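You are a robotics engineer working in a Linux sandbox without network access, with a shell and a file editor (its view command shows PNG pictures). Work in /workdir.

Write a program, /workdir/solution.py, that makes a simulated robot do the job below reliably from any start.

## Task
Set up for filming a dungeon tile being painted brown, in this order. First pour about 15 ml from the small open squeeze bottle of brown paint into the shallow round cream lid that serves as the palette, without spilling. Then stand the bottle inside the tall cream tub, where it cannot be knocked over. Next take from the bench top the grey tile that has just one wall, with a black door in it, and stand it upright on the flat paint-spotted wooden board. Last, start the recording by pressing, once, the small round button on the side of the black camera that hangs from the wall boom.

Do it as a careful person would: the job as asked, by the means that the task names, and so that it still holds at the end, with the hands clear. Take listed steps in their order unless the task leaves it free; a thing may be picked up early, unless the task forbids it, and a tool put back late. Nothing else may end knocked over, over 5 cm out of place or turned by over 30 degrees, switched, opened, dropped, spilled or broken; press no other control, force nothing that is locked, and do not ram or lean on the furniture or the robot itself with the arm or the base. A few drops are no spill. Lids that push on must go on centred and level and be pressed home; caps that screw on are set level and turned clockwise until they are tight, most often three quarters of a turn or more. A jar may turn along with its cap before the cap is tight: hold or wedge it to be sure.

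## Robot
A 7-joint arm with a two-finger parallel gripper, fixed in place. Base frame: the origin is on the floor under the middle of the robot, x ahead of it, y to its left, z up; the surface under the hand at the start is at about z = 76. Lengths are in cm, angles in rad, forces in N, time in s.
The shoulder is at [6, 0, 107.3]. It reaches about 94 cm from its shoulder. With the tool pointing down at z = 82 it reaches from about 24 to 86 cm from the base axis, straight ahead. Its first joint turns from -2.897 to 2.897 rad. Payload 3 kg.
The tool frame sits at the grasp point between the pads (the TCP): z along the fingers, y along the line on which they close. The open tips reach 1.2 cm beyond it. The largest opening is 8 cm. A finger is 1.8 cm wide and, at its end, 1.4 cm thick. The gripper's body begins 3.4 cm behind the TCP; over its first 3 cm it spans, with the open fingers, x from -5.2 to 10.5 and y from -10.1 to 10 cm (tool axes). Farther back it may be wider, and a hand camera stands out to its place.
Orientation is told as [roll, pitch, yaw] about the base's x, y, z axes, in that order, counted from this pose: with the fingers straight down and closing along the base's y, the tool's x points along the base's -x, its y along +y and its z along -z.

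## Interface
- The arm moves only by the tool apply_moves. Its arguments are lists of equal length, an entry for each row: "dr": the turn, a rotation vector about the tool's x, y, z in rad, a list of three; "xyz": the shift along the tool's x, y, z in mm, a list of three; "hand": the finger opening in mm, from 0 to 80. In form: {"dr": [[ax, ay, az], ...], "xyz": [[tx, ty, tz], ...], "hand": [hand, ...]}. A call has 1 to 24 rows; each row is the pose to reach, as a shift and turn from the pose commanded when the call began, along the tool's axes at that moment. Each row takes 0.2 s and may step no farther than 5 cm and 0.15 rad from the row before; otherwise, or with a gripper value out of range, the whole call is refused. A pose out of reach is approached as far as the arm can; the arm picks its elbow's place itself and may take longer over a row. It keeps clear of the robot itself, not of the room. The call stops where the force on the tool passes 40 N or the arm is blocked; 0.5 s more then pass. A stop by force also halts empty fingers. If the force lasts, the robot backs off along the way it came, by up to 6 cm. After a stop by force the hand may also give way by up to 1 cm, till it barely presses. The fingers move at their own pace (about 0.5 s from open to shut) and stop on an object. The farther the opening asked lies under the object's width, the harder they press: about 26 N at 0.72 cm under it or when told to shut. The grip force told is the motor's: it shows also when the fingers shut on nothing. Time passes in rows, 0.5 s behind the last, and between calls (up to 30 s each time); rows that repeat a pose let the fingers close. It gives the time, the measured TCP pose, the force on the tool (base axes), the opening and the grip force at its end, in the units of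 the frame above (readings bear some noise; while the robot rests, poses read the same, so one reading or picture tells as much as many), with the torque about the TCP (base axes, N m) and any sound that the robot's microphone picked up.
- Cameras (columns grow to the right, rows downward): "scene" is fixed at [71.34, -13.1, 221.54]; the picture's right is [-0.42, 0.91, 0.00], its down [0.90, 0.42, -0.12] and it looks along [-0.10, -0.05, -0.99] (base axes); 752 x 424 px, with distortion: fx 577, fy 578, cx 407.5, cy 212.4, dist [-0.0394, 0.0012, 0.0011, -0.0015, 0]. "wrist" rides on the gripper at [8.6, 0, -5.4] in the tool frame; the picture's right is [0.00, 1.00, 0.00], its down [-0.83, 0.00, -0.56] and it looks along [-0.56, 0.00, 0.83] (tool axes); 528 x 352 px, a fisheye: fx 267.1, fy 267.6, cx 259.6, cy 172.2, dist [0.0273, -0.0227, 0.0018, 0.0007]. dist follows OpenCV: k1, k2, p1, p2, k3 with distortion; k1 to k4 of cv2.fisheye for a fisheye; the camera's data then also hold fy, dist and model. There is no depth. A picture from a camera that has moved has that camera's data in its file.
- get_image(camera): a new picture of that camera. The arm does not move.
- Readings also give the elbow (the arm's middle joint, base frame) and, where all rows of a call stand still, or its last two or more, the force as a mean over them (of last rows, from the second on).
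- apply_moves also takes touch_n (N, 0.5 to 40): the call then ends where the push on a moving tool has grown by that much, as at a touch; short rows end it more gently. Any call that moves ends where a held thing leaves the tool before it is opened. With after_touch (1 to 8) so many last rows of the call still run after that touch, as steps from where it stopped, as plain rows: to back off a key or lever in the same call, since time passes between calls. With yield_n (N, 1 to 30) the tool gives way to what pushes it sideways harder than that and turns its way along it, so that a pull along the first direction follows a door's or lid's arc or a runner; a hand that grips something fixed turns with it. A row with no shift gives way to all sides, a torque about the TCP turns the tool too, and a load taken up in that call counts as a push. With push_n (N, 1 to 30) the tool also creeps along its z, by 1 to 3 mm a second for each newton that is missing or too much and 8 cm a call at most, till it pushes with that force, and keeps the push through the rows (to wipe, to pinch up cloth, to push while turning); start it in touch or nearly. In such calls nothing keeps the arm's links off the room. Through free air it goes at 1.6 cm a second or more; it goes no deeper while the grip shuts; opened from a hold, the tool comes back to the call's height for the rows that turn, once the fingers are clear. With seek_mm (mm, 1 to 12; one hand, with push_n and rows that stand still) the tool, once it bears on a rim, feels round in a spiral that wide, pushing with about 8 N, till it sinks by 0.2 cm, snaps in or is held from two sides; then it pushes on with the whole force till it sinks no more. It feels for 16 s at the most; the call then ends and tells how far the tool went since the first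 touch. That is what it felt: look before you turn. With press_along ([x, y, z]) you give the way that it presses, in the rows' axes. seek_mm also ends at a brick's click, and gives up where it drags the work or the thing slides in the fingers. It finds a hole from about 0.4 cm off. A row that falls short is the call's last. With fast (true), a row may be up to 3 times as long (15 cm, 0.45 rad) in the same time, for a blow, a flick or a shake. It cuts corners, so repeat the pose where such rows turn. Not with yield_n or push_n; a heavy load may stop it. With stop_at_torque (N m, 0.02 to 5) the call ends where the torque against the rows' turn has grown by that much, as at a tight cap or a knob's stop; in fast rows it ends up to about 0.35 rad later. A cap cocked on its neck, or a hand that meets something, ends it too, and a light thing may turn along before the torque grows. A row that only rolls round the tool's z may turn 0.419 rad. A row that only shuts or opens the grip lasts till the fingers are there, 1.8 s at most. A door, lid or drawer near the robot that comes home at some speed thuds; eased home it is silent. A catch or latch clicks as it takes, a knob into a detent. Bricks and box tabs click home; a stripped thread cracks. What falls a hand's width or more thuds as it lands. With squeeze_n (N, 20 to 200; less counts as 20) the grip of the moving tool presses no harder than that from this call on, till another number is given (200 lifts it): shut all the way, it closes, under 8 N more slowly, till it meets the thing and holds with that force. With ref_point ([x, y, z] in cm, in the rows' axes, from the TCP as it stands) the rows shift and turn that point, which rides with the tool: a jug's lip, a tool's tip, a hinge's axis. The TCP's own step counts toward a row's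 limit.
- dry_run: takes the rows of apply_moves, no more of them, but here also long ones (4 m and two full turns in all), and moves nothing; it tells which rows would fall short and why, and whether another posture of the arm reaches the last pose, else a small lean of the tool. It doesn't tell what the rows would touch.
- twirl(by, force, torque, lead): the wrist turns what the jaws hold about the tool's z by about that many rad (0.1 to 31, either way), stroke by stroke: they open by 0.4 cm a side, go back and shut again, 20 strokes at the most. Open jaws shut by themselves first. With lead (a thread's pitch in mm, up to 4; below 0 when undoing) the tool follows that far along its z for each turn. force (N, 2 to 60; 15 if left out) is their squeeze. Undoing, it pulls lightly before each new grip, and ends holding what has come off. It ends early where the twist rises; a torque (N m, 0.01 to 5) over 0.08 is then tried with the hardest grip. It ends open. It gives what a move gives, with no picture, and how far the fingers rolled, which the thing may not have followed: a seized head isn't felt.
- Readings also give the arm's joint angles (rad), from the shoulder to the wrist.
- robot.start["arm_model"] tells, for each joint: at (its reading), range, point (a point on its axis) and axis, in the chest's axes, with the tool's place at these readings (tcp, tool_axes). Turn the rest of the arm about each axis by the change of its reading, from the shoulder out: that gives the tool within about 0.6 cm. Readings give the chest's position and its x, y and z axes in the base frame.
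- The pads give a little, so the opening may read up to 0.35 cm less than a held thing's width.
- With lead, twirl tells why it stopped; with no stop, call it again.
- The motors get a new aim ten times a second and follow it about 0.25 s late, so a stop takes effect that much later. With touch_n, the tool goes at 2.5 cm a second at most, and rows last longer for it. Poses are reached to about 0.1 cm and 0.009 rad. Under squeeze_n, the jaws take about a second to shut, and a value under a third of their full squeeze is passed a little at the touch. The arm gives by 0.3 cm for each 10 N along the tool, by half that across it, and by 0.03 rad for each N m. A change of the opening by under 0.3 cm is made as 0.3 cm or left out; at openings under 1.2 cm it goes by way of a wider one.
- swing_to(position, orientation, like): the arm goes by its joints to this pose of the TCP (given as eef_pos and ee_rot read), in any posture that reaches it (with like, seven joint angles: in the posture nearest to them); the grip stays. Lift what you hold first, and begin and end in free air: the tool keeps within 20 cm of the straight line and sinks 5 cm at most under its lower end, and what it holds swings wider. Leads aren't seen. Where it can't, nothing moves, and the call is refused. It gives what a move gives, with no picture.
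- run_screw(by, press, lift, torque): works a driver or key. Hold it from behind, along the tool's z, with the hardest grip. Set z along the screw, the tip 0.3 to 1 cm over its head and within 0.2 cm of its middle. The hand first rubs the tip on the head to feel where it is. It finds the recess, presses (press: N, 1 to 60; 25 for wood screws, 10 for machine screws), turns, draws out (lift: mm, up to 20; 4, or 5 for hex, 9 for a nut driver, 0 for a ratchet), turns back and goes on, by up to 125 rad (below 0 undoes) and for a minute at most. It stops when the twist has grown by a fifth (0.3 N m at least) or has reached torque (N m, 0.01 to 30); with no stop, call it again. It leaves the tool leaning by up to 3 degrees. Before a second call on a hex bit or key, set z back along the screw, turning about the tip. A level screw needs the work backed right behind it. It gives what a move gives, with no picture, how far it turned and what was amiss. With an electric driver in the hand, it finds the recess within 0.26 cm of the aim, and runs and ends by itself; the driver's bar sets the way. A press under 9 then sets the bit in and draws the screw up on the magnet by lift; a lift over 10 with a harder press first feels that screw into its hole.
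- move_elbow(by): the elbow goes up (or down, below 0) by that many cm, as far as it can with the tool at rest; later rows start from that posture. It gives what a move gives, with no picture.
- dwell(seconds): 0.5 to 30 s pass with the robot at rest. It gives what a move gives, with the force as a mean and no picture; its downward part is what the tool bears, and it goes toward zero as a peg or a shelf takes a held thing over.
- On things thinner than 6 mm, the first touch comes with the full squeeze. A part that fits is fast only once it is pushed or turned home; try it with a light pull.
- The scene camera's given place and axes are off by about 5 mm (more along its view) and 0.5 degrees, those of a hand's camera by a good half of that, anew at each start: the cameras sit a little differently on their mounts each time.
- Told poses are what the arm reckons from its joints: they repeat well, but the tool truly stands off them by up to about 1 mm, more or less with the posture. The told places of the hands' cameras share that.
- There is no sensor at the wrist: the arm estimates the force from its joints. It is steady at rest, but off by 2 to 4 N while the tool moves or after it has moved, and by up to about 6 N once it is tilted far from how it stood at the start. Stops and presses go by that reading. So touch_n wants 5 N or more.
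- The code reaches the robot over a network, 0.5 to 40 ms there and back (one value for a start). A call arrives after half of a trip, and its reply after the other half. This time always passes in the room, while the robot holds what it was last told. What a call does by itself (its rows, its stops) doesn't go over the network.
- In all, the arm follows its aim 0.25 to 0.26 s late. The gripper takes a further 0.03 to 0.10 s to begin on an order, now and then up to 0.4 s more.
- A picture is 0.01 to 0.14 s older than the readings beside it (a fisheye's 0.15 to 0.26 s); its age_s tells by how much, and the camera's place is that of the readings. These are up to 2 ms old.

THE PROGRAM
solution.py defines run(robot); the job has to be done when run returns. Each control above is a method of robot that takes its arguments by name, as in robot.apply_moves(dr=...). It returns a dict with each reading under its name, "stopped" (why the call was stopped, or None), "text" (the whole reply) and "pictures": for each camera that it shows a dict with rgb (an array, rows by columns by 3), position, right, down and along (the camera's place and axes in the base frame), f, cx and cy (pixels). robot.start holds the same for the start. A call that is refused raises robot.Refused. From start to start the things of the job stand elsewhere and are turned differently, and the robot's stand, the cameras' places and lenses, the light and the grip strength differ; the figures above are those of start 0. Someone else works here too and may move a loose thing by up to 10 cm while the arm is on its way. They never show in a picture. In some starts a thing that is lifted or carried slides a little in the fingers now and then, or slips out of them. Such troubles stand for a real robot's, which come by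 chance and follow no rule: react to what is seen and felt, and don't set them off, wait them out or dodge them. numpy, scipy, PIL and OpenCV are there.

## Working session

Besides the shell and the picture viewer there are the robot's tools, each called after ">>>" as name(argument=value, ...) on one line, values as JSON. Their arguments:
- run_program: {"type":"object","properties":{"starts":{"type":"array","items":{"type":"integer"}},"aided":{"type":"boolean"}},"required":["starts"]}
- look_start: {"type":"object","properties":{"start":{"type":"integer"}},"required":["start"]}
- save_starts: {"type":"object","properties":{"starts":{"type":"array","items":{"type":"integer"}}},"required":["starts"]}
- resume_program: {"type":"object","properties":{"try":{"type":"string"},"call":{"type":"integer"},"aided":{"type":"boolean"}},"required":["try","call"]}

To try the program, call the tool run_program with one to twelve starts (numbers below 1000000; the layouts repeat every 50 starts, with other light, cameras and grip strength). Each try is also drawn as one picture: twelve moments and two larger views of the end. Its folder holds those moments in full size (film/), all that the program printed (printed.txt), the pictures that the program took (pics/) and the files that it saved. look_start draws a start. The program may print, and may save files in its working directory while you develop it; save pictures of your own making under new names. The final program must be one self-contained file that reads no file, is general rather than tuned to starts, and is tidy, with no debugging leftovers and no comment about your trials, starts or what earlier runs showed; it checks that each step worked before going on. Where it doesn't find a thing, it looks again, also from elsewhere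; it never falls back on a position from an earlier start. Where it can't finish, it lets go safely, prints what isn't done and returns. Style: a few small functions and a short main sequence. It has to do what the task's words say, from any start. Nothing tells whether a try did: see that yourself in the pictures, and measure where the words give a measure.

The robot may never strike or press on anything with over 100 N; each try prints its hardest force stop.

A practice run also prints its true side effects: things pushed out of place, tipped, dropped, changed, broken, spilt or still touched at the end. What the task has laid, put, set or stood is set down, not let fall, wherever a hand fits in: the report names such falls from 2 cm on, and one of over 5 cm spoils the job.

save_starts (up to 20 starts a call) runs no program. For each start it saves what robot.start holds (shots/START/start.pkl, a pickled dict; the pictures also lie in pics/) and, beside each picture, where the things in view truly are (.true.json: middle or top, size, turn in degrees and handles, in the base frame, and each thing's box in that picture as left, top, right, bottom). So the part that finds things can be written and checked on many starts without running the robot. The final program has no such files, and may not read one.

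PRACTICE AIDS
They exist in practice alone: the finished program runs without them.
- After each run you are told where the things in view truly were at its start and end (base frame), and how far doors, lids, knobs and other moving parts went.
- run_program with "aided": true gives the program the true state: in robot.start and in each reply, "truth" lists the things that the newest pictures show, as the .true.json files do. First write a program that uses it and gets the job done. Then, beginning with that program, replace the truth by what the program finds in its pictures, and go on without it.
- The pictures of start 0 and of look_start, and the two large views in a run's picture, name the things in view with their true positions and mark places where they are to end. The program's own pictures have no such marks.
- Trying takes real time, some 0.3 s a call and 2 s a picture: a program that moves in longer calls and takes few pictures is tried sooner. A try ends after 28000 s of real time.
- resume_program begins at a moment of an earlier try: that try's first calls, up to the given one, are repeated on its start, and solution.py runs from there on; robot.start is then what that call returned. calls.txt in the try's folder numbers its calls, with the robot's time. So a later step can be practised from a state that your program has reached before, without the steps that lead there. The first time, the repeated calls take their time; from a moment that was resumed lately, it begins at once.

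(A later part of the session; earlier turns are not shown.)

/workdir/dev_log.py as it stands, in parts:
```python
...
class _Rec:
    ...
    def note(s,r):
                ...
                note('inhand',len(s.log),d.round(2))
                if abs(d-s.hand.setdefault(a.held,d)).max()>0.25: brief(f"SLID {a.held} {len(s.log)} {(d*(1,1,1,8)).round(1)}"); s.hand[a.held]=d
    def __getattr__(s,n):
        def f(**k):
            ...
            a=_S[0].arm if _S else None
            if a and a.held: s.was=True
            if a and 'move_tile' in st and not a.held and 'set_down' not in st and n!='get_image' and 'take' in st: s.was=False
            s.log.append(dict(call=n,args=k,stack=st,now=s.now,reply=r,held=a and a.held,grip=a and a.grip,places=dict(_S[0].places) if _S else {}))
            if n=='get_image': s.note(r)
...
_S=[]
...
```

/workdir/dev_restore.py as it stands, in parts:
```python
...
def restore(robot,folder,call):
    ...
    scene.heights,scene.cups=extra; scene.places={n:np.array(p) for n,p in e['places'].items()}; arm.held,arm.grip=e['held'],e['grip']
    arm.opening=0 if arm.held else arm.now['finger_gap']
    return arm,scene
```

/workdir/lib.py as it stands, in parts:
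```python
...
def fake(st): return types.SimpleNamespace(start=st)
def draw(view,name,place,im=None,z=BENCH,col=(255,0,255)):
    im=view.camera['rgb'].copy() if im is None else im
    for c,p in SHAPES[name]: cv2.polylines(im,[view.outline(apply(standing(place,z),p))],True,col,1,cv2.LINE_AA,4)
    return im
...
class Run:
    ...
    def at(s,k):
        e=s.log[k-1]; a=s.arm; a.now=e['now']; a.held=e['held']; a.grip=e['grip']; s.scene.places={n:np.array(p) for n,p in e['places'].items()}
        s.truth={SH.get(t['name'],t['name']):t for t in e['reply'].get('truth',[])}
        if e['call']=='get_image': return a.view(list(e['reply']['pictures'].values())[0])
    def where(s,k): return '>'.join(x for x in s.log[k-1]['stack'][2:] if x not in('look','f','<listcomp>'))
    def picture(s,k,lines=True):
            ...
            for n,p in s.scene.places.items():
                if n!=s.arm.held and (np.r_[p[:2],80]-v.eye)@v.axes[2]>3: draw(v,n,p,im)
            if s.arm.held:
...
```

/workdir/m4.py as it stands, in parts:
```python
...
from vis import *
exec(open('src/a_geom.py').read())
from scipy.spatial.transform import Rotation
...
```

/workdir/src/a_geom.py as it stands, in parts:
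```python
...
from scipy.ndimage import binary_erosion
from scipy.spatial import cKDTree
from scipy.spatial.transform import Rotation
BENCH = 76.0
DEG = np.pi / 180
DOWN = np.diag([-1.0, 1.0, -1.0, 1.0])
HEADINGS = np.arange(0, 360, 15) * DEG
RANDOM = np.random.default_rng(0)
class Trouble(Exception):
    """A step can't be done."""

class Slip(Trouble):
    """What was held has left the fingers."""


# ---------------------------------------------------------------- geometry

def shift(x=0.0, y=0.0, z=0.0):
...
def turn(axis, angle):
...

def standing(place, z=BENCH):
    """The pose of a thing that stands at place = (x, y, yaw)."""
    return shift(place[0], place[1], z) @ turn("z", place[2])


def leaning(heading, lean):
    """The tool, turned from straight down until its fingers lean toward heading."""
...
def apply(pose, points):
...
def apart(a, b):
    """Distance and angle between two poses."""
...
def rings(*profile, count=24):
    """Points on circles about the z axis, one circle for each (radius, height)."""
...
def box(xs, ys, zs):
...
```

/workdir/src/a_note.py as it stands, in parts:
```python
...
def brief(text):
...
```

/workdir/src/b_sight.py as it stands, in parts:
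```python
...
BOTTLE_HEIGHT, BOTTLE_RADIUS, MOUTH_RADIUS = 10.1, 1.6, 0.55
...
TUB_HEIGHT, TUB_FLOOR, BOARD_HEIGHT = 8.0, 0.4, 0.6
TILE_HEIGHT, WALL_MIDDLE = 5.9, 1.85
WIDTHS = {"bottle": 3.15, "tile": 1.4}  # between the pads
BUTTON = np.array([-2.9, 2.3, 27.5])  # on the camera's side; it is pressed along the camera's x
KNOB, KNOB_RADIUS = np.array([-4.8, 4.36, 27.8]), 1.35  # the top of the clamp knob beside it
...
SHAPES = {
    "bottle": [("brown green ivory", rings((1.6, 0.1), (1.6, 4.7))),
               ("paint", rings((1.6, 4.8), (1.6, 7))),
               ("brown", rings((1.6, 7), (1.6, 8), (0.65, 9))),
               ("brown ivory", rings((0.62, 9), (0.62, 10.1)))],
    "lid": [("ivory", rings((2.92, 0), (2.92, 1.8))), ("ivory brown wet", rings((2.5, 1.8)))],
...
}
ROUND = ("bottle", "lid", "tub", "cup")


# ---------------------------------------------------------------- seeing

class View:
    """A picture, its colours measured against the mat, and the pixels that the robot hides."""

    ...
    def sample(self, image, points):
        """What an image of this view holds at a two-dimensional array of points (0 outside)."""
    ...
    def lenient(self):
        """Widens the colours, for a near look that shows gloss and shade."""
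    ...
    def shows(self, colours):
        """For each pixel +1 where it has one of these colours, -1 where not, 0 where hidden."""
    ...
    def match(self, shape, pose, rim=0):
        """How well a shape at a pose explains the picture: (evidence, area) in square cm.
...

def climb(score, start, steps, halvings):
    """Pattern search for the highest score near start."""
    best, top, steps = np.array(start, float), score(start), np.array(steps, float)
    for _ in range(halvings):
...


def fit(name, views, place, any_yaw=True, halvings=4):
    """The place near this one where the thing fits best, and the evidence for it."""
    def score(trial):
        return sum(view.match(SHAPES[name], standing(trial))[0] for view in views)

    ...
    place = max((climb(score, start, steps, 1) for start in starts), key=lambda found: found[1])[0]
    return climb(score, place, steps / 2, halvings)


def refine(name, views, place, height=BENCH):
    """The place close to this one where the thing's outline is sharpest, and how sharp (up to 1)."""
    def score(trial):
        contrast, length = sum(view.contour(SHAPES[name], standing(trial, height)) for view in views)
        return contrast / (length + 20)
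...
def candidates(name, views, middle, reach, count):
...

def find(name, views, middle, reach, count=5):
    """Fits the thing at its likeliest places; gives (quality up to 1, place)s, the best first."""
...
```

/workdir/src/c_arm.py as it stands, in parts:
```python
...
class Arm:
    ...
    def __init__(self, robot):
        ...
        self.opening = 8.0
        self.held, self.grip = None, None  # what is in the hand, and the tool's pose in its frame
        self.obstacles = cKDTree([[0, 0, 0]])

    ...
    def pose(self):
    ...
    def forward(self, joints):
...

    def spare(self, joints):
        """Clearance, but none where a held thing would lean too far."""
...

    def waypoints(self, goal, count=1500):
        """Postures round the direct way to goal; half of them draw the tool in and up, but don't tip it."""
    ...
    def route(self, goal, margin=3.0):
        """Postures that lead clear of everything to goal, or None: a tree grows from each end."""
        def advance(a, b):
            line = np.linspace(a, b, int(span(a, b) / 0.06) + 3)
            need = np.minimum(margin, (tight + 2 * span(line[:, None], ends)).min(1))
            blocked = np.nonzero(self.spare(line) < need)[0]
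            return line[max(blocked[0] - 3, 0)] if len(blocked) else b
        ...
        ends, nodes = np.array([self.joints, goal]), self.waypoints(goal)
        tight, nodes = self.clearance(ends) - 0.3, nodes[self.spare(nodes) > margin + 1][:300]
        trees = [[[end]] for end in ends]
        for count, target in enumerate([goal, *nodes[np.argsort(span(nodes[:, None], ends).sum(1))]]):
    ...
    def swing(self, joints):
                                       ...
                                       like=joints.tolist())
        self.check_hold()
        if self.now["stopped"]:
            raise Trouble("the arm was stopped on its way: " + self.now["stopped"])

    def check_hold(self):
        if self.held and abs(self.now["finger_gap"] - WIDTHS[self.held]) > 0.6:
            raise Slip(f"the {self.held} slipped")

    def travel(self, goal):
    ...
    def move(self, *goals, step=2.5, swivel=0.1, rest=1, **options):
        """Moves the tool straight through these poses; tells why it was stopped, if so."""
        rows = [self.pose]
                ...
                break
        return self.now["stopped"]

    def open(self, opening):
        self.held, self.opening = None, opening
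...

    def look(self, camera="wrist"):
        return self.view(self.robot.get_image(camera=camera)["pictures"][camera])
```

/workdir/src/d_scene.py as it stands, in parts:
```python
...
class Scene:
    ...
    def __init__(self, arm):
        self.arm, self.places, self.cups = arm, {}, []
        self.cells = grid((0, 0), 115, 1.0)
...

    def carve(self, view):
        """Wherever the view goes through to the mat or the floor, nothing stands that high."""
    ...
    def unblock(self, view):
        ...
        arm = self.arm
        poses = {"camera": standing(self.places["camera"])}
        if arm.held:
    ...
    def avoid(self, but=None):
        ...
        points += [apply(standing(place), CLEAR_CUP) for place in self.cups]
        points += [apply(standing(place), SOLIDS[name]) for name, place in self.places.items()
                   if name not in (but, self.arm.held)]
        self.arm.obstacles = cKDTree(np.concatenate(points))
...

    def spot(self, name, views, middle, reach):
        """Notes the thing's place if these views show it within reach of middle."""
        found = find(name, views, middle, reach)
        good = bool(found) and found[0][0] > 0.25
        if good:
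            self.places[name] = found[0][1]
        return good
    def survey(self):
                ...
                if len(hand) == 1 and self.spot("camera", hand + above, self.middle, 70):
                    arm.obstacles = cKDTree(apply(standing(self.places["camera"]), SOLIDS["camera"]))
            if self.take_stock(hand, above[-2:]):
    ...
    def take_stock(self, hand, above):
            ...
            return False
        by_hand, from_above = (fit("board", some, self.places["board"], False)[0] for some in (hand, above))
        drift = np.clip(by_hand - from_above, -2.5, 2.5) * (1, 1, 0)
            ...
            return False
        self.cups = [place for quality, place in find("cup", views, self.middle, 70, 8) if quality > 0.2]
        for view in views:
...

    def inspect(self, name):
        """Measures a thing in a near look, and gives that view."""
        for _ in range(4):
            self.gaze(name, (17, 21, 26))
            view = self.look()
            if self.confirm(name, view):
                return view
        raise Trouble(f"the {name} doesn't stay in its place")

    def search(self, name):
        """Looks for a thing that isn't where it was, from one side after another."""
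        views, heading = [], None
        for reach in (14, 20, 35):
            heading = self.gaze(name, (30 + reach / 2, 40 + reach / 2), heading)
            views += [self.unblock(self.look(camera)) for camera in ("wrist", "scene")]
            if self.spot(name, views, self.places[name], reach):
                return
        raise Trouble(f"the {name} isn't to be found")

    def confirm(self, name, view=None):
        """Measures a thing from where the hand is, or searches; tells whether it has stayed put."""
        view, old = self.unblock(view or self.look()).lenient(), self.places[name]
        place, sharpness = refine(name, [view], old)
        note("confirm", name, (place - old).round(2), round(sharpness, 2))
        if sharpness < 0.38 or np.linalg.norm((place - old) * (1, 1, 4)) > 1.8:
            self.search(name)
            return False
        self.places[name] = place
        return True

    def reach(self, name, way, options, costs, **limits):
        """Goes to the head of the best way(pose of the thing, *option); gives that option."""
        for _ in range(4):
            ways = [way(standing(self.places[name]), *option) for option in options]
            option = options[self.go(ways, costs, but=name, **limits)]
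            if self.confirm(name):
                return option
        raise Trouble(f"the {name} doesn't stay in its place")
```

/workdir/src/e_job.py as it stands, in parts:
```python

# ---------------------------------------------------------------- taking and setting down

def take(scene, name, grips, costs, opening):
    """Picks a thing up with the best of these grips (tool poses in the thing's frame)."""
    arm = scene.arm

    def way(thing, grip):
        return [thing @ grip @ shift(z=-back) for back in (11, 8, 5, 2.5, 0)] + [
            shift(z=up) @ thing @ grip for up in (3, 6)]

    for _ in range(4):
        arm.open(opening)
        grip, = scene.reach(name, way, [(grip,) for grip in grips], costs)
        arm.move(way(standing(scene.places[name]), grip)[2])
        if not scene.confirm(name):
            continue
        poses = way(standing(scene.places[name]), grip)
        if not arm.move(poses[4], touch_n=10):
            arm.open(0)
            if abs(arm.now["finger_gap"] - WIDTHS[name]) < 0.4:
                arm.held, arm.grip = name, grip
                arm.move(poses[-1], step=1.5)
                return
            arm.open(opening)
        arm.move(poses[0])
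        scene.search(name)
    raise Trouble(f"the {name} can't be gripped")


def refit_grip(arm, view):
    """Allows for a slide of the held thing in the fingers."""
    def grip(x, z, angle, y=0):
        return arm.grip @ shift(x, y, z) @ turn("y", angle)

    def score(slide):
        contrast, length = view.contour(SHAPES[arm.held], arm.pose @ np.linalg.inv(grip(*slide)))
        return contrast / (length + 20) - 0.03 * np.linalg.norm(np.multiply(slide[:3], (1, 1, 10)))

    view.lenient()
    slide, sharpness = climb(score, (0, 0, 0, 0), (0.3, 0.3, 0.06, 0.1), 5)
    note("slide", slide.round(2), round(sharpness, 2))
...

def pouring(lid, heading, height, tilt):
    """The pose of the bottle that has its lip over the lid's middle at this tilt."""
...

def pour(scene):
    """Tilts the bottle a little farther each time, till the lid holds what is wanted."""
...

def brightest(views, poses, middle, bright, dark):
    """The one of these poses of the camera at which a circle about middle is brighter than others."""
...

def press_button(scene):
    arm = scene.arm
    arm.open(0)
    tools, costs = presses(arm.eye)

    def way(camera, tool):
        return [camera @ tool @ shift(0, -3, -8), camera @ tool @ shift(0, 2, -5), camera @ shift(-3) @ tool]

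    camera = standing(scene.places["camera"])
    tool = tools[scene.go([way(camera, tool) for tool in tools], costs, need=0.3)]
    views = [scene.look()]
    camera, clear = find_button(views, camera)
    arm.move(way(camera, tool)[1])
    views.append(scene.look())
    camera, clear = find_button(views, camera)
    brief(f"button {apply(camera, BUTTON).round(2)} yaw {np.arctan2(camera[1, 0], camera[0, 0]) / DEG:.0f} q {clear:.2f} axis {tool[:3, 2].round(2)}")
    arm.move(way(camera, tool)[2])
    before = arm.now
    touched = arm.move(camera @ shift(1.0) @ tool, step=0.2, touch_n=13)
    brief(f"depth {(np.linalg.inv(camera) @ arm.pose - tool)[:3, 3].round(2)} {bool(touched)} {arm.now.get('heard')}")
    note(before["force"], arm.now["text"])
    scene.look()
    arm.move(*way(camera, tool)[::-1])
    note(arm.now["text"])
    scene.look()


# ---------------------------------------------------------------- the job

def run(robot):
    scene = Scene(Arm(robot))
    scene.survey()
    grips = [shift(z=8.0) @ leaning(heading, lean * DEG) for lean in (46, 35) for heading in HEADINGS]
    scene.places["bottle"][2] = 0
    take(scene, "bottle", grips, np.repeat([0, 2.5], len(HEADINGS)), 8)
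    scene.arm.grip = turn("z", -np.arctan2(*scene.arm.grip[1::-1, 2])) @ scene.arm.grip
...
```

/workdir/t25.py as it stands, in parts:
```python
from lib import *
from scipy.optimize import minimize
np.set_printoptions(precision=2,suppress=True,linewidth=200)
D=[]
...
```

View /workdir/v/a.png

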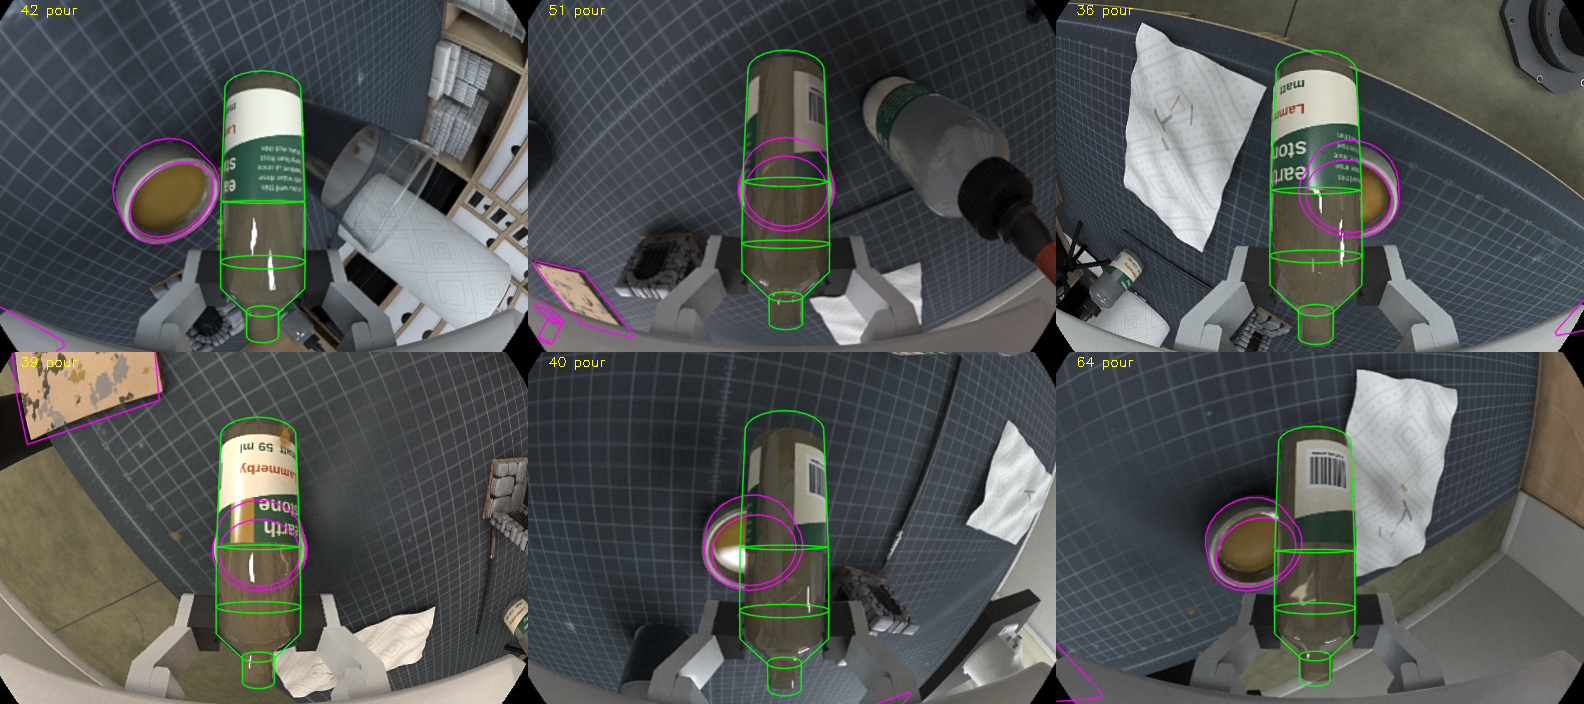

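```bash
cd /workdir && export OMP_NUM_THREADS=1 OPENBLAS_NUM_THREADS=1 && cp -r src src_v1 && python - <<'E'
def sub(s,a,b,n=1):
    assert a in s,a
    return s.replace(a,b)
# ---- geometry
s=open('src/a_geom.py').read()
s=sub(s,'''def standing(place, z=BENCH):
    """The pose of a thing that stands at place = (x, y, yaw)."""
    return shift(place[0], place[1], z) @ turn("z", place[2])''','''def standing(place):
    """The pose of a thing that stands on the bench at place = (x, y, yaw)."""
    return shift(place[0], place[1], BENCH) @ turn("z", place[2])''')
s=sub(s,"HEADINGS =","UPRIGHT = np.eye(4)\nHEADINGS =")
s=sub(s,"from scipy.spatial import cKDTree","from scipy.optimize import minimize\nfrom scipy.spatial import cKDTree")
s=sub(s,'''

class Slip(Trouble):
    """What was held has left the fingers."""
''','')
open('src/a_geom.py','w').write(s)
# ---- sight
s=open('src/b_sight.py').read()
s=sub(s,'''TILE_HEIGHT, WALL_MIDDLE = 5.9, 1.85
WIDTHS = {"bottle": 3.15, "tile": 1.4}  # between the pads
''','''WALL_MIDDLE, WALL_THICKNESS, TILE_WIDTH = 1.85, 1.4, 5.1
''')
s=sub(s,'''ROUND = ("bottle", "lid", "tub", "cup")
''','''ROUND = ("bottle", "lid", "tub", "cup")
# How the tile can come to rest: upright, on its back, on either side, on its face.
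TILE_RESTS = [UPRIGHT, shift(-2.9, 0, 2.55) @ turn("y", 90 * DEG), shift(0, 2.9, 2.55) @ turn("x", 90 * DEG),
              shift(0, -2.9, 2.55) @ turn("x", -90 * DEG), shift(2.3, 0, 2.56) @ turn("y", -126.2 * DEG)]
# The side of the held bottle's label that the hand camera sees.
LABEL = np.array([rings((BOTTLE_RADIUS, z), count=120)[40:81] for z in np.arange(0.1, 5.3, 0.07)])
''')
s=sub(s,'''

def climb(''','''
    def markings(self, bottle):
        """The edges on the label of a bottle at this pose, as a unit vector."""
        edges = np.array(np.gradient(self.sample(self.tint, apply(bottle, LABEL))[..., ::2], axis=(0, 1)))
        edges /= np.sqrt((edges ** 2).sum((0, 3), keepdims=True) + 0.04)
        return edges.ravel() / (np.linalg.norm(edges) + 1e-9)


def climb(''')
s=sub(s,"def fit(name, views, place, any_yaw=True, halvings=4):","def fit(name, views, place, rest=UPRIGHT, any_yaw=True):")
s=sub(s,"view.match(SHAPES[name], standing(trial))[0]","view.match(SHAPES[name], standing(trial) @ rest)[0]")
s=sub(s,"climb(score, place, steps / 2, halvings)","climb(score, place, steps / 2, 3)")
s=sub(s,"def refine(name, views, place, height=BENCH):","def refine(name, views, place, rest=UPRIGHT):")
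s=sub(s,"standing(trial, height))","standing(trial) @ rest)")
a=s.index("def find(")
s=s[:a]+'''def find(name, views, middle, reach, rests=(UPRIGHT,), count=5):
    """Fits the thing at its likeliest places; gives (quality up to 1, place, rest)s, the best first."""
    found = []
    for spot in candidates(name, views, middle, reach, count):
        place, evidence, rest = max([(*fit(name, views, spot, rest), rest) for rest in rests], key=lambda f: f[1])
        votes, area = sum(view.match(SHAPES[name], standing(place) @ rest, 0.8) for view in views)
        if name == "tile":
            rival = max(fit(other, views, spot)[1] for other in ("floor tile", "corner tile"))
            votes = min(votes, 4 * (evidence - rival) + 0.3 * area)
        found.append((votes, area, place, rest))
    most = max([entry[1] for entry in found], default=0)
    return sorted([(votes / (0.7 * area + 0.3 * most + 3), place, rest) for votes, area, place, rest in found],
                  key=lambda entry: -entry[0])
'''
open('src/b_sight.py','w').write(s)
# ---- arm
s=open('src/c_arm.py').read()
s=sub(s,'''        self.held, self.grip = None, None  # what is in the hand, and the tool's pose in its frame
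''','''        self.held = self.width = self.grip = None  # what is in the hand; grip: the tool's pose in its frame
        self.first_grip = self.label = None  # the grip on the bottle and its markings, as it was taken
''')
a=s.index("    def spare("); b=s.index("    def waypoints(")
s=s[:a]+'''    def lean(self, joints):
        """How far from upright the held thing is in these postures."""
        grip = self.grip[2, :3] if self.held else np.zeros(3)
        return np.arccos(np.clip(self.forward(joints)[:, 2, :3] @ grip, -1, 1))

'''+s[b:]
s=sub(s,'''        def advance(a, b):
''','''        def spare(joints):
            return np.where(self.lean(joints) < most_lean, self.clearance(joints), -99)

        def advance(a, b):
''')
s=sub(s,"self.spare(line)","spare(line)")
s=sub(s,'''        tight, nodes = self.clearance(ends) - 0.3, nodes[self.spare(nodes) > margin + 1][:300]
''','''        tight, most_lean = self.clearance(ends) - 0.3, max(*self.lean(ends), 35 * DEG) + 8 * DEG
        nodes = nodes[spare(nodes) > margin + 1][:300]
''')
s=sub(s,'''abs(self.now["finger_gap"] - WIDTHS[self.held]) > 0.6:
            raise Slip(f"the {self.held} slipped")''','''self.now["finger_gap"] < self.width - 0.6:
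            raise Trouble(f"the {self.held} slipped out of the fingers")''')
s=sub(s,'''        self.check_hold()
        if self.now["stopped"]:
            raise Trouble("the arm was stopped on its way: " + self.now["stopped"])

    def check_hold(self):
        if self.held and self.now["finger_gap"] < self.width - 0.6:
            raise Trouble(f"the {self.held} slipped out of the fingers")
''','''        self.check()

    def lost(self):
        return bool(self.held) and self.now["finger_gap"] < self.width - 0.6

    def check(self, may_touch=False):
        if self.lost():
            raise Trouble(f"the {self.held} slipped out of the fingers")
        if self.now["stopped"] and not may_touch:
            raise Trouble("the arm was stopped: " + self.now["stopped"])

    def wait(self, seconds):
        self.now = self.robot.dwell(seconds=seconds)
        self.check()
''')
s=sub(s,"            self.check_hold()\n","            self.check(\"touch_n\" in options)\n")
s=sub(s,'"""Moves the tool straight through these poses; tells why it was stopped, if so."""','"""Moves the tool straight through these poses; with touch_n, tells whether it was stopped."""')
s=sub(s,'''        return self.now["stopped"]

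    def open''','''        return bool(self.now["stopped"])

    def open''')
a=s.index("    def look(")
s=s[:a]+'''    def follow_slide(self, view):
        """Allows for the bottle's slide in the fingers, by where its label now shows."""
        def grip(slide):
            return shift(slide[0], 0, slide[1]) @ self.first_grip @ turn("y", slide[2])

        def misfit(slide):
            return 0.3 * slide[0] ** 2 - view.markings(tool @ np.linalg.inv(grip(slide))) @ self.label

        tool = self.pose
        start = min(box([0], np.arange(-0.6, 1.3, 0.15), np.arange(-10, 37, 2) * DEG), key=misfit)
        best = minimize(misfit, start, method="Nelder-Mead",
                        options={"initial_simplex": [start, *start + np.diag([0.1, 0.1, 0.02])], "xatol": 2e-3})
        distance, angle = apart(self.grip, grip(best.x))
        note("slide", (best.x * (1, 1, 57.3)).round(2), round(best.fun, 2))
        if best.fun < -0.2 and (distance > 0.2 or angle > 1.1 * DEG):
            self.grip = grip(best.x)
            brief(f"follow {(best.x * (1, 1, 57.3)).round(1)}")

    def look(self, camera="wrist"):
        view = self.view(self.robot.get_image(camera=camera)["pictures"][camera])
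        if camera == "wrist" and self.held == "bottle":
            self.follow_slide(view)
        return view
'''
open('src/c_arm.py','w').write(s)
# ---- scene
s=open('src/d_scene.py').read()
s=sub(s,"self.arm, self.places, self.cups = arm, {}, []","self.arm, self.places, self.rests, self.cups = arm, {}, {}, []")
s=sub(s,'''    def carve(''','''    def pose(self, name):
        return standing(self.places[name]) @ self.rests[name]

    def carve(''')
s=sub(s,'{"camera": standing(self.places["camera"])}','{"camera": self.pose("camera")}')
s=sub(s,'''[apply(standing(place), SOLIDS[name]) for name, place in self.places.items()
                   if name not in (but, self.arm.held)]''','''[apply(self.pose(name), SOLIDS[name]) for name in self.places if name not in (but, self.arm.held)]''')
s=sub(s,'''    def spot(self, name, views, middle, reach):''','''    def spot(self, name, views, middle, reach, rests=(UPRIGHT,)):''')
s=sub(s,"found = find(name, views, middle, reach)","found = find(name, views, middle, reach, rests)")
s=sub(s,"self.places[name] = found[0][1]","_, self.places[name], self.rests[name] = found[0]")
s=sub(s,'apply(standing(self.places["camera"]), SOLIDS["camera"])','apply(self.pose("camera"), SOLIDS["camera"])')
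s=sub(s,'self.places["board"], False)[0]','self.places["board"], any_yaw=False)[0]')
s=sub(s,'[place for quality, place in find("cup", views, self.middle, 70, 8) if quality > 0.2]','[place for quality, place, _ in find("cup", views, self.middle, 70, count=8) if quality > 0.2]')
a=s.index("    def inspect(")
s=s[:a]+'''    def inspect(self, name):
        """Measures a thing in a near look, if need be from a new place, and gives that view."""
        for _ in range(4):
            view = self.look()
            if self.confirm(name, view):
                return view
            self.gaze(name, (17, 21, 26))
        raise Trouble(f"the {name} doesn't stay in its place")

    def search(self, name):
        """Looks for a thing that isn't where it was, from one side after another."""
        views, heading, rests = [], None, TILE_RESTS if name == "tile" else [UPRIGHT]
        for reach in (14, 14, 22, 35):
            heading = self.gaze(name, (20 + reach / 2, 30 + reach / 2), heading)
            views += [self.unblock(self.look(camera)) for camera in ("wrist", "scene")]
            if self.spot(name, views, self.places[name], reach, rests) and len(views) > 2:
                brief(f"found {name} {self.pose(name)[:3, 3].round(1)} up {self.pose(name)[2, :3].round(1)}")
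                return
        raise Trouble(f"the {name} isn't to be found")

    def confirm(self, name, view=None):
        """Measures a thing from where the hand is, or searches; tells whether it has stayed put."""
        view, old = self.unblock(view or self.look()).lenient(), self.places[name]
        place, sharpness = refine(name, [view], old, self.rests[name])
        note("confirm", name, (place - old).round(2), round(sharpness, 2))
        if sharpness < 0.38 or np.linalg.norm((place - old) * (1, 1, 4)) > 1.8:
            brief(f"lost {name} {(place - old).round(2)} {sharpness:.2f}")
            self.search(name)
            return False
        self.places[name] = place
        return True

    def reach(self, name, way, options, costs=0.0, **limits):
        """Goes to the head of the best way(*option) to a thing that is still there; gives that option."""
        for _ in range(4):
            option = options[self.go([way(*option) for option in options], costs, but=name, **limits)]
            if self.confirm(name):
                return option
        raise Trouble(f"the {name} doesn't stay in its place")
'''
open('src/d_scene.py','w').write(s)
# ---- job
s=open('src/e_job.py').read()
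g0=s.index("def pouring("); g1=s.index("def pour(")
b0=s.index("def brightest("); b1=s.index("def press_button(")
new='''

# ---------------------------------------------------------------- taking and setting down

def take(scene, name, grips, costs, width):
    """Picks a thing up with the best of these grips (tool poses in the thing's frame)."""
    arm = scene.arm

    def way(grip):
        tool = scene.pose(name) @ grip
        return [tool @ shift(z=-back) for back in (11, 8, 5, 2.5, 0)] + [shift(z=up) @ tool for up in (3, 6)]

    opening = min(8.0, 2.5 * width + 1)
    for _ in range(4):
        arm.open(opening)
        grip, = scene.reach(name, way, list(product(grips)), costs)
        arm.move(way(grip)[2])
        if not scene.confirm(name):
            continue
        poses = way(grip)
        if not arm.move(poses[4], touch_n=10):
            arm.open(0)
            if abs(arm.now["finger_gap"] - width) < 0.45:
                if name == "bottle":
                    grip = arm.first_grip = turn("z", -np.arctan2(grip[1, 2], grip[0, 2])) @ grip
                    arm.label = arm.look().markings(arm.pose @ np.linalg.inv(grip))
                arm.held, arm.width, arm.grip = name, arm.now["finger_gap"], grip
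                arm.move(poses[-1], step=1.5)
                return
            arm.open(opening)
        brief(f"missed {name} {arm.now['finger_gap']}")
        arm.move(poses[0])
        scene.search(name)
    raise Trouble(f"the {name} can't be gripped")


def set_down(scene, goal):
    """Lowers the held thing till it stands at the pose goal, lets go and draws the hand up."""
    arm, name = scene.arm, scene.arm.held
    above, tool = arm.pose, goal @ arm.grip
    if arm.move(shift(z=2.5) @ tool, touch_n=6):
        arm.move(above)
        raise Trouble(f"the {name} met something on its way down")
    touched = arm.move(shift(z=-0.3) @ tool, step=0.25, touch_n=5)
    note("down", touched, (arm.pose - tool)[:3, 3].round(2), arm.now["force"])
    arm.open(min(8.0, arm.width + 2.8))
    scene.places[name] = np.array([goal[0, 3], goal[1, 3], np.arctan2(goal[1, 0], goal[0, 0])])
    scene.rests[name] = shift(z=goal[2, 3] - BENCH)
    arm.move(shift(z=4) @ tool, step=1)
    arm.move(shift(z=4) @ tool @ shift(z=-7))


def lowering(goal, grip):
    """The tool's way down to where the held thing has the pose goal, and its way out."""
    tool = goal @ grip
    return [shift(z=z) @ tool for z in (6, 3, 0)] + [shift(z=4) @ tool @ shift(z=-back) for back in (0, 3.5, 7)]


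def free_hand(scene):
    """Looks for what has slipped out of the hand, or stands what it holds where it came from."""
    arm, name = scene.arm, scene.arm.held
    if arm.lost():
        scene.places[name][:2] = arm.pose[:2, 3]
        arm.open(8)
        scene.search(name)
    elif name:
        goals = [standing([*scene.places[name][:2], heading]) for heading in HEADINGS]
        set_down(scene, goals[scene.go([lowering(goal, arm.grip) for goal in goals])])


def attempt(step, scene, *arguments):
    """Does a step; after a trouble it begins again with the hand free."""
    for _ in range(3):
        try:
            return step(scene, *arguments)
        except Trouble as trouble:
            brief(f"TROUBLE {trouble}"[:70])
            free_hand(scene)
    return step(scene, *arguments)


# ---------------------------------------------------------------- the bottle

WANTED, ML_PER_CM, PUDDLE_HEIGHT = 15.0, 20.0, 0.6
FIRST_TILT, ML_PER_DEGREE = 86.0, 2.7


def hold_bottle(scene):
    """Takes the bottle by its shoulder, anew if it has slid far in the fingers."""
    arm = scene.arm
    if arm.held and (np.array(apart(arm.grip, arm.first_grip)) > (0.6, 20 * DEG)).any():
        brief("regrip")
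        free_hand(scene)
    if not arm.held:
        grips = [shift(z=8.0) @ leaning(heading, lean * DEG) for lean in (46, 35) for heading in HEADINGS]
        take(scene, "bottle", grips, np.repeat([0, 2.5], len(HEADINGS)), 2 * BOTTLE_RADIUS)


'''+s[g0:g1]+'''def pour_portion(scene, tilt):
    """Holds the bottle at a tilt over the lid till it stops running; ends with the lid in view beside it."""
    arm = scene.arm

    def way(heading, roll, height):
        lid = scene.pose("lid")
        poses = [pouring(lid, heading, height, angle * DEG) @ turn("z", roll) @ arm.grip
                 for angle in np.linspace(42, tilt, 6)]
        aside = (np.linalg.inv(poses[0]) @ lid)[1, 3]
        return [poses[0] @ shift(y=aside - np.copysign(7, aside))] + poses[1:]

    hold_bottle(scene)
    options = list(product(HEADINGS, (-0.05, 0.05, -0.3, 0.3, -0.6, 0.6, -0.9, 0.9), (4.4, 6.5, 8.5)))
    option = scene.reach("lid", way, options, [abs(roll) + height for _, roll, height in options], tries=2)
    note("pour option", np.round(option, 2))
    try:
        arm.move(*way(*option)[1:-1], swivel=0.08)
        for _ in range(3):
            arm.look()
            if apart(arm.pose, way(*option)[-1])[1] > 0.5 * DEG:
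                arm.move(way(*option)[-1], swivel=0.05)
            arm.wait(4)
        brief(f"({arm.lean(arm.joints)[0] / DEG:.1f})")
    finally:
        arm.move(*way(*option)[-2:0:-1], swivel=0.08, rest=8)
    arm.move(way(*option)[0], step=1.5)


def pour(scene):
    """Tilts the bottle a little farther each time, till the lid holds what is wanted."""
    tilt = FIRST_TILT
    for _ in range(10):
        attempt(pour_portion, scene, tilt)
        amount = gauge(attempt(Scene.inspect, scene, "lid"), scene.places["lid"])
        brief(f"ml {amount:.1f}")
        if amount > WANTED - 1.5:
            return
        tilt += np.clip((WANTED - amount) / ML_PER_DEGREE, 0.5, 3.5)
    raise Trouble("the lid doesn't fill")


def stow_bottle(scene):
    """Lowers the bottle into the tub as deep as the fingers, which don't fit in, allow."""
    arm = scene.arm

    def goal(heading, short):
        tips = apply(arm.grip, box((-0.9, 0.9), [0], [1.1]))[:, 2].min()
        return standing([*scene.places["tub"][:2], heading]) @ shift(-short, 0, max(TUB_FLOOR, TUB_HEIGHT + 0.5 - tips))

    def way(*option):
        return [goal(*option) @ shift(x, 0, 8.3) @ arm.grip for x in (-6, 0)] + lowering(goal(*option), arm.grip)

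    hold_bottle(scene)
    options = list(product(HEADINGS, (0, 0.8)))
    option = scene.reach("tub", way, options, [3 * short for _, short in options])
    arm.move(way(*option)[1])
    arm.look()
    arm.move(way(*option)[1])
    set_down(scene, goal(*option))
    scene.look()


# ---------------------------------------------------------------- the tile

def tile_grips(rest):
    """Grips on the top of the wall or, where that lies on the bench, across the tile; and their width."""
    leans = np.array([0, -15, 15, -30, 30, -38, 38, -45, 45, -52, 52, -60, 60]) * DEG
    if abs(rest[2, 0]) < 0.5:
        grips, width = [shift(WALL_MIDDLE, 0, 4.8) @ leaning(side * np.pi / 2, lean)
                        for lean in leans for side in (-1, 1)], WALL_THICKNESS
    else:
        grips, width = [shift(1.0, 0, 4.3) @ leaning(heading, lean)
                        for lean in leans for heading in (0, np.pi)], TILE_WIDTH
    return [grip for grip in grips if (rest @ grip)[2, 2] < -0.45], width


def on_board(scene):
    tile = np.linalg.inv(scene.pose("board")) @ scene.pose("tile")
    return tile[2, 2] > 0.9 and (abs(tile[:2, 3]) < (4, 2.5)).all()


def move_tile(scene):
    arm = scene.arm

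    def goal(heading):
        return scene.pose("board") @ turn("z", heading) @ shift(z=BOARD_HEIGHT)

    def way(heading, grip):
        return [shift(z=9) @ goal(heading) @ grip] + lowering(goal(heading), grip)

    def cost(grip):
        possible = arm.plan([way(heading, grip) for heading in HEADINGS], need=0)
        return 1.5 * np.arccos(-grip[2, 2]) + (0 if len(possible) > 5 else 3 if possible else 30)

    grips, width = tile_grips(scene.rests["tile"])
    scene.avoid("board")
    take(scene, "tile", grips, [cost(grip) for grip in grips], width)
    heading, grip = scene.reach("board", way, list(product(HEADINGS, [arm.grip])))
    arm.move(way(heading, grip)[1])
    set_down(scene, goal(heading))
    scene.inspect("tile")
    if not on_board(scene):
        raise Trouble("the tile doesn't stand on the board")


# ---------------------------------------------------------------- the button

'''+s[b0:b1]+'''def press_button(scene):
    """Finds the button in two looks and presses it in one stroke, till it clicks."""
    arm = scene.arm
    arm.open(0)
    tools, costs = presses(arm.eye)

    def way(camera, tool):
        return [camera @ tool @ shift(0, -3, -8), camera @ tool @ shift(0, 2, -5), camera @ shift(-3) @ tool]

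    camera = scene.pose("camera")
    tool = tools[scene.go([way(camera, tool) for tool in tools], costs, need=0.3)]
    views = [scene.look()]
    camera, clear = find_button(views, camera)
    arm.move(way(camera, tool)[1])
    camera, clear = find_button(views + [scene.look()], camera)
    brief(f"button {apply(camera, BUTTON).round(2)} yaw {np.arctan2(camera[1, 0], camera[0, 0]) / DEG:.0f} q {clear:.2f} axis {tool[:3, 2].round(2)}")
    arm.move(way(camera, tool)[2])
    arm.move(camera @ shift(1.0) @ tool, step=0.2, touch_n=10)
    heard = arm.now.get("heard") or ""
    brief(f"depth {(np.linalg.inv(camera) @ arm.pose - tool)[:3, 3].round(2)} {heard}")
    arm.move(*way(camera, tool)[::-1])
    if "click" not in heard:
        raise Trouble("the button didn't click")


# ---------------------------------------------------------------- the job

def run(robot):
    scene = Scene(Arm(robot))
    scene.survey()
    pour(scene)
    attempt(stow_bottle, scene)
    attempt(move_tile, scene)
    attempt(press_button, scene)
'''
open('src/e_job.py','w').write(new)
# ---- dev
s=open('dev_log.py').read()
s=sub(s,"places=dict(_S[0].places) if _S else {})","places={n:np.array(p) for n,p in _S[0].places.items()} if _S else {},rests=dict(_S[0].rests) if _S else {},more=a and (a.width,a.first_grip,a.label,a.opening))")
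s=sub(s,"if abs(d-s.hand.setdefault(a.held,d)).max()>0.25:","if abs(d-s.hand.setdefault(a.held,d)).max()>0.35:")
s=sub(s,"            if a and a.held: s.was=True\n","            if a and a.held: s.was=True\n            if a and not a.held: s.hand={}\n")
open('dev_log.py','w').write(s)
s=open('lib.py').read()
s=sub(s,"apply(standing(place,z),p)","apply(standing(place)@rest,p)"); s=sub(s,"im=None,z=BENCH,","im=None,rest=UPRIGHT,")
s=sub(s,"draw(v,n,p,im)","draw(v,n,p,im,s.scene.rests[n])")
s=sub(s,"        s.truth=","        s.scene.rests=e.get('rests') or {n:UPRIGHT for n in e['places']}\n        if e.get('more'): a.width,a.first_grip,a.label,a.opening=e['more']\n        s.truth=")
open('lib.py','w').write(s)
s=open('dev_restore.py').read()
s=sub(s,"    arm.opening=0 if","    scene.rests=e.get('rests') or {n:UPRIGHT for n in e['places']}; arm.width=arm.now['finger_gap']\n    if e.get('more'): arm.width,arm.first_grip,arm.label,_=e['more']\n    arm.opening=0 if")
open('dev_restore.py','w').write(s)
E
sh mk.sh dev_log.py; python -c "
from lib import *
for r in TILE_RESTS:
    p=apply(r,np.concatenate([q for _,q in SHAPES['tile']])); print(p.min(0).round(2),p.max(0).round(2),len(tile_grips(r)[0]))
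"
```

```text
1207 solution.py
[-2.55 -2.55  0.  ] [2.55 2.55 5.8 ] 26
[-2.9  -2.55  0.  ] [2.9  2.55 5.1 ] 10
[-2.55 -2.9   0.  ] [2.55 2.9  5.1 ] 10
[-2.55 -2.9   0.  ] [2.55 2.9  5.1 ] 10
[-3.89 -2.55  0.  ] [3.81 2.55 4.62] 0
```

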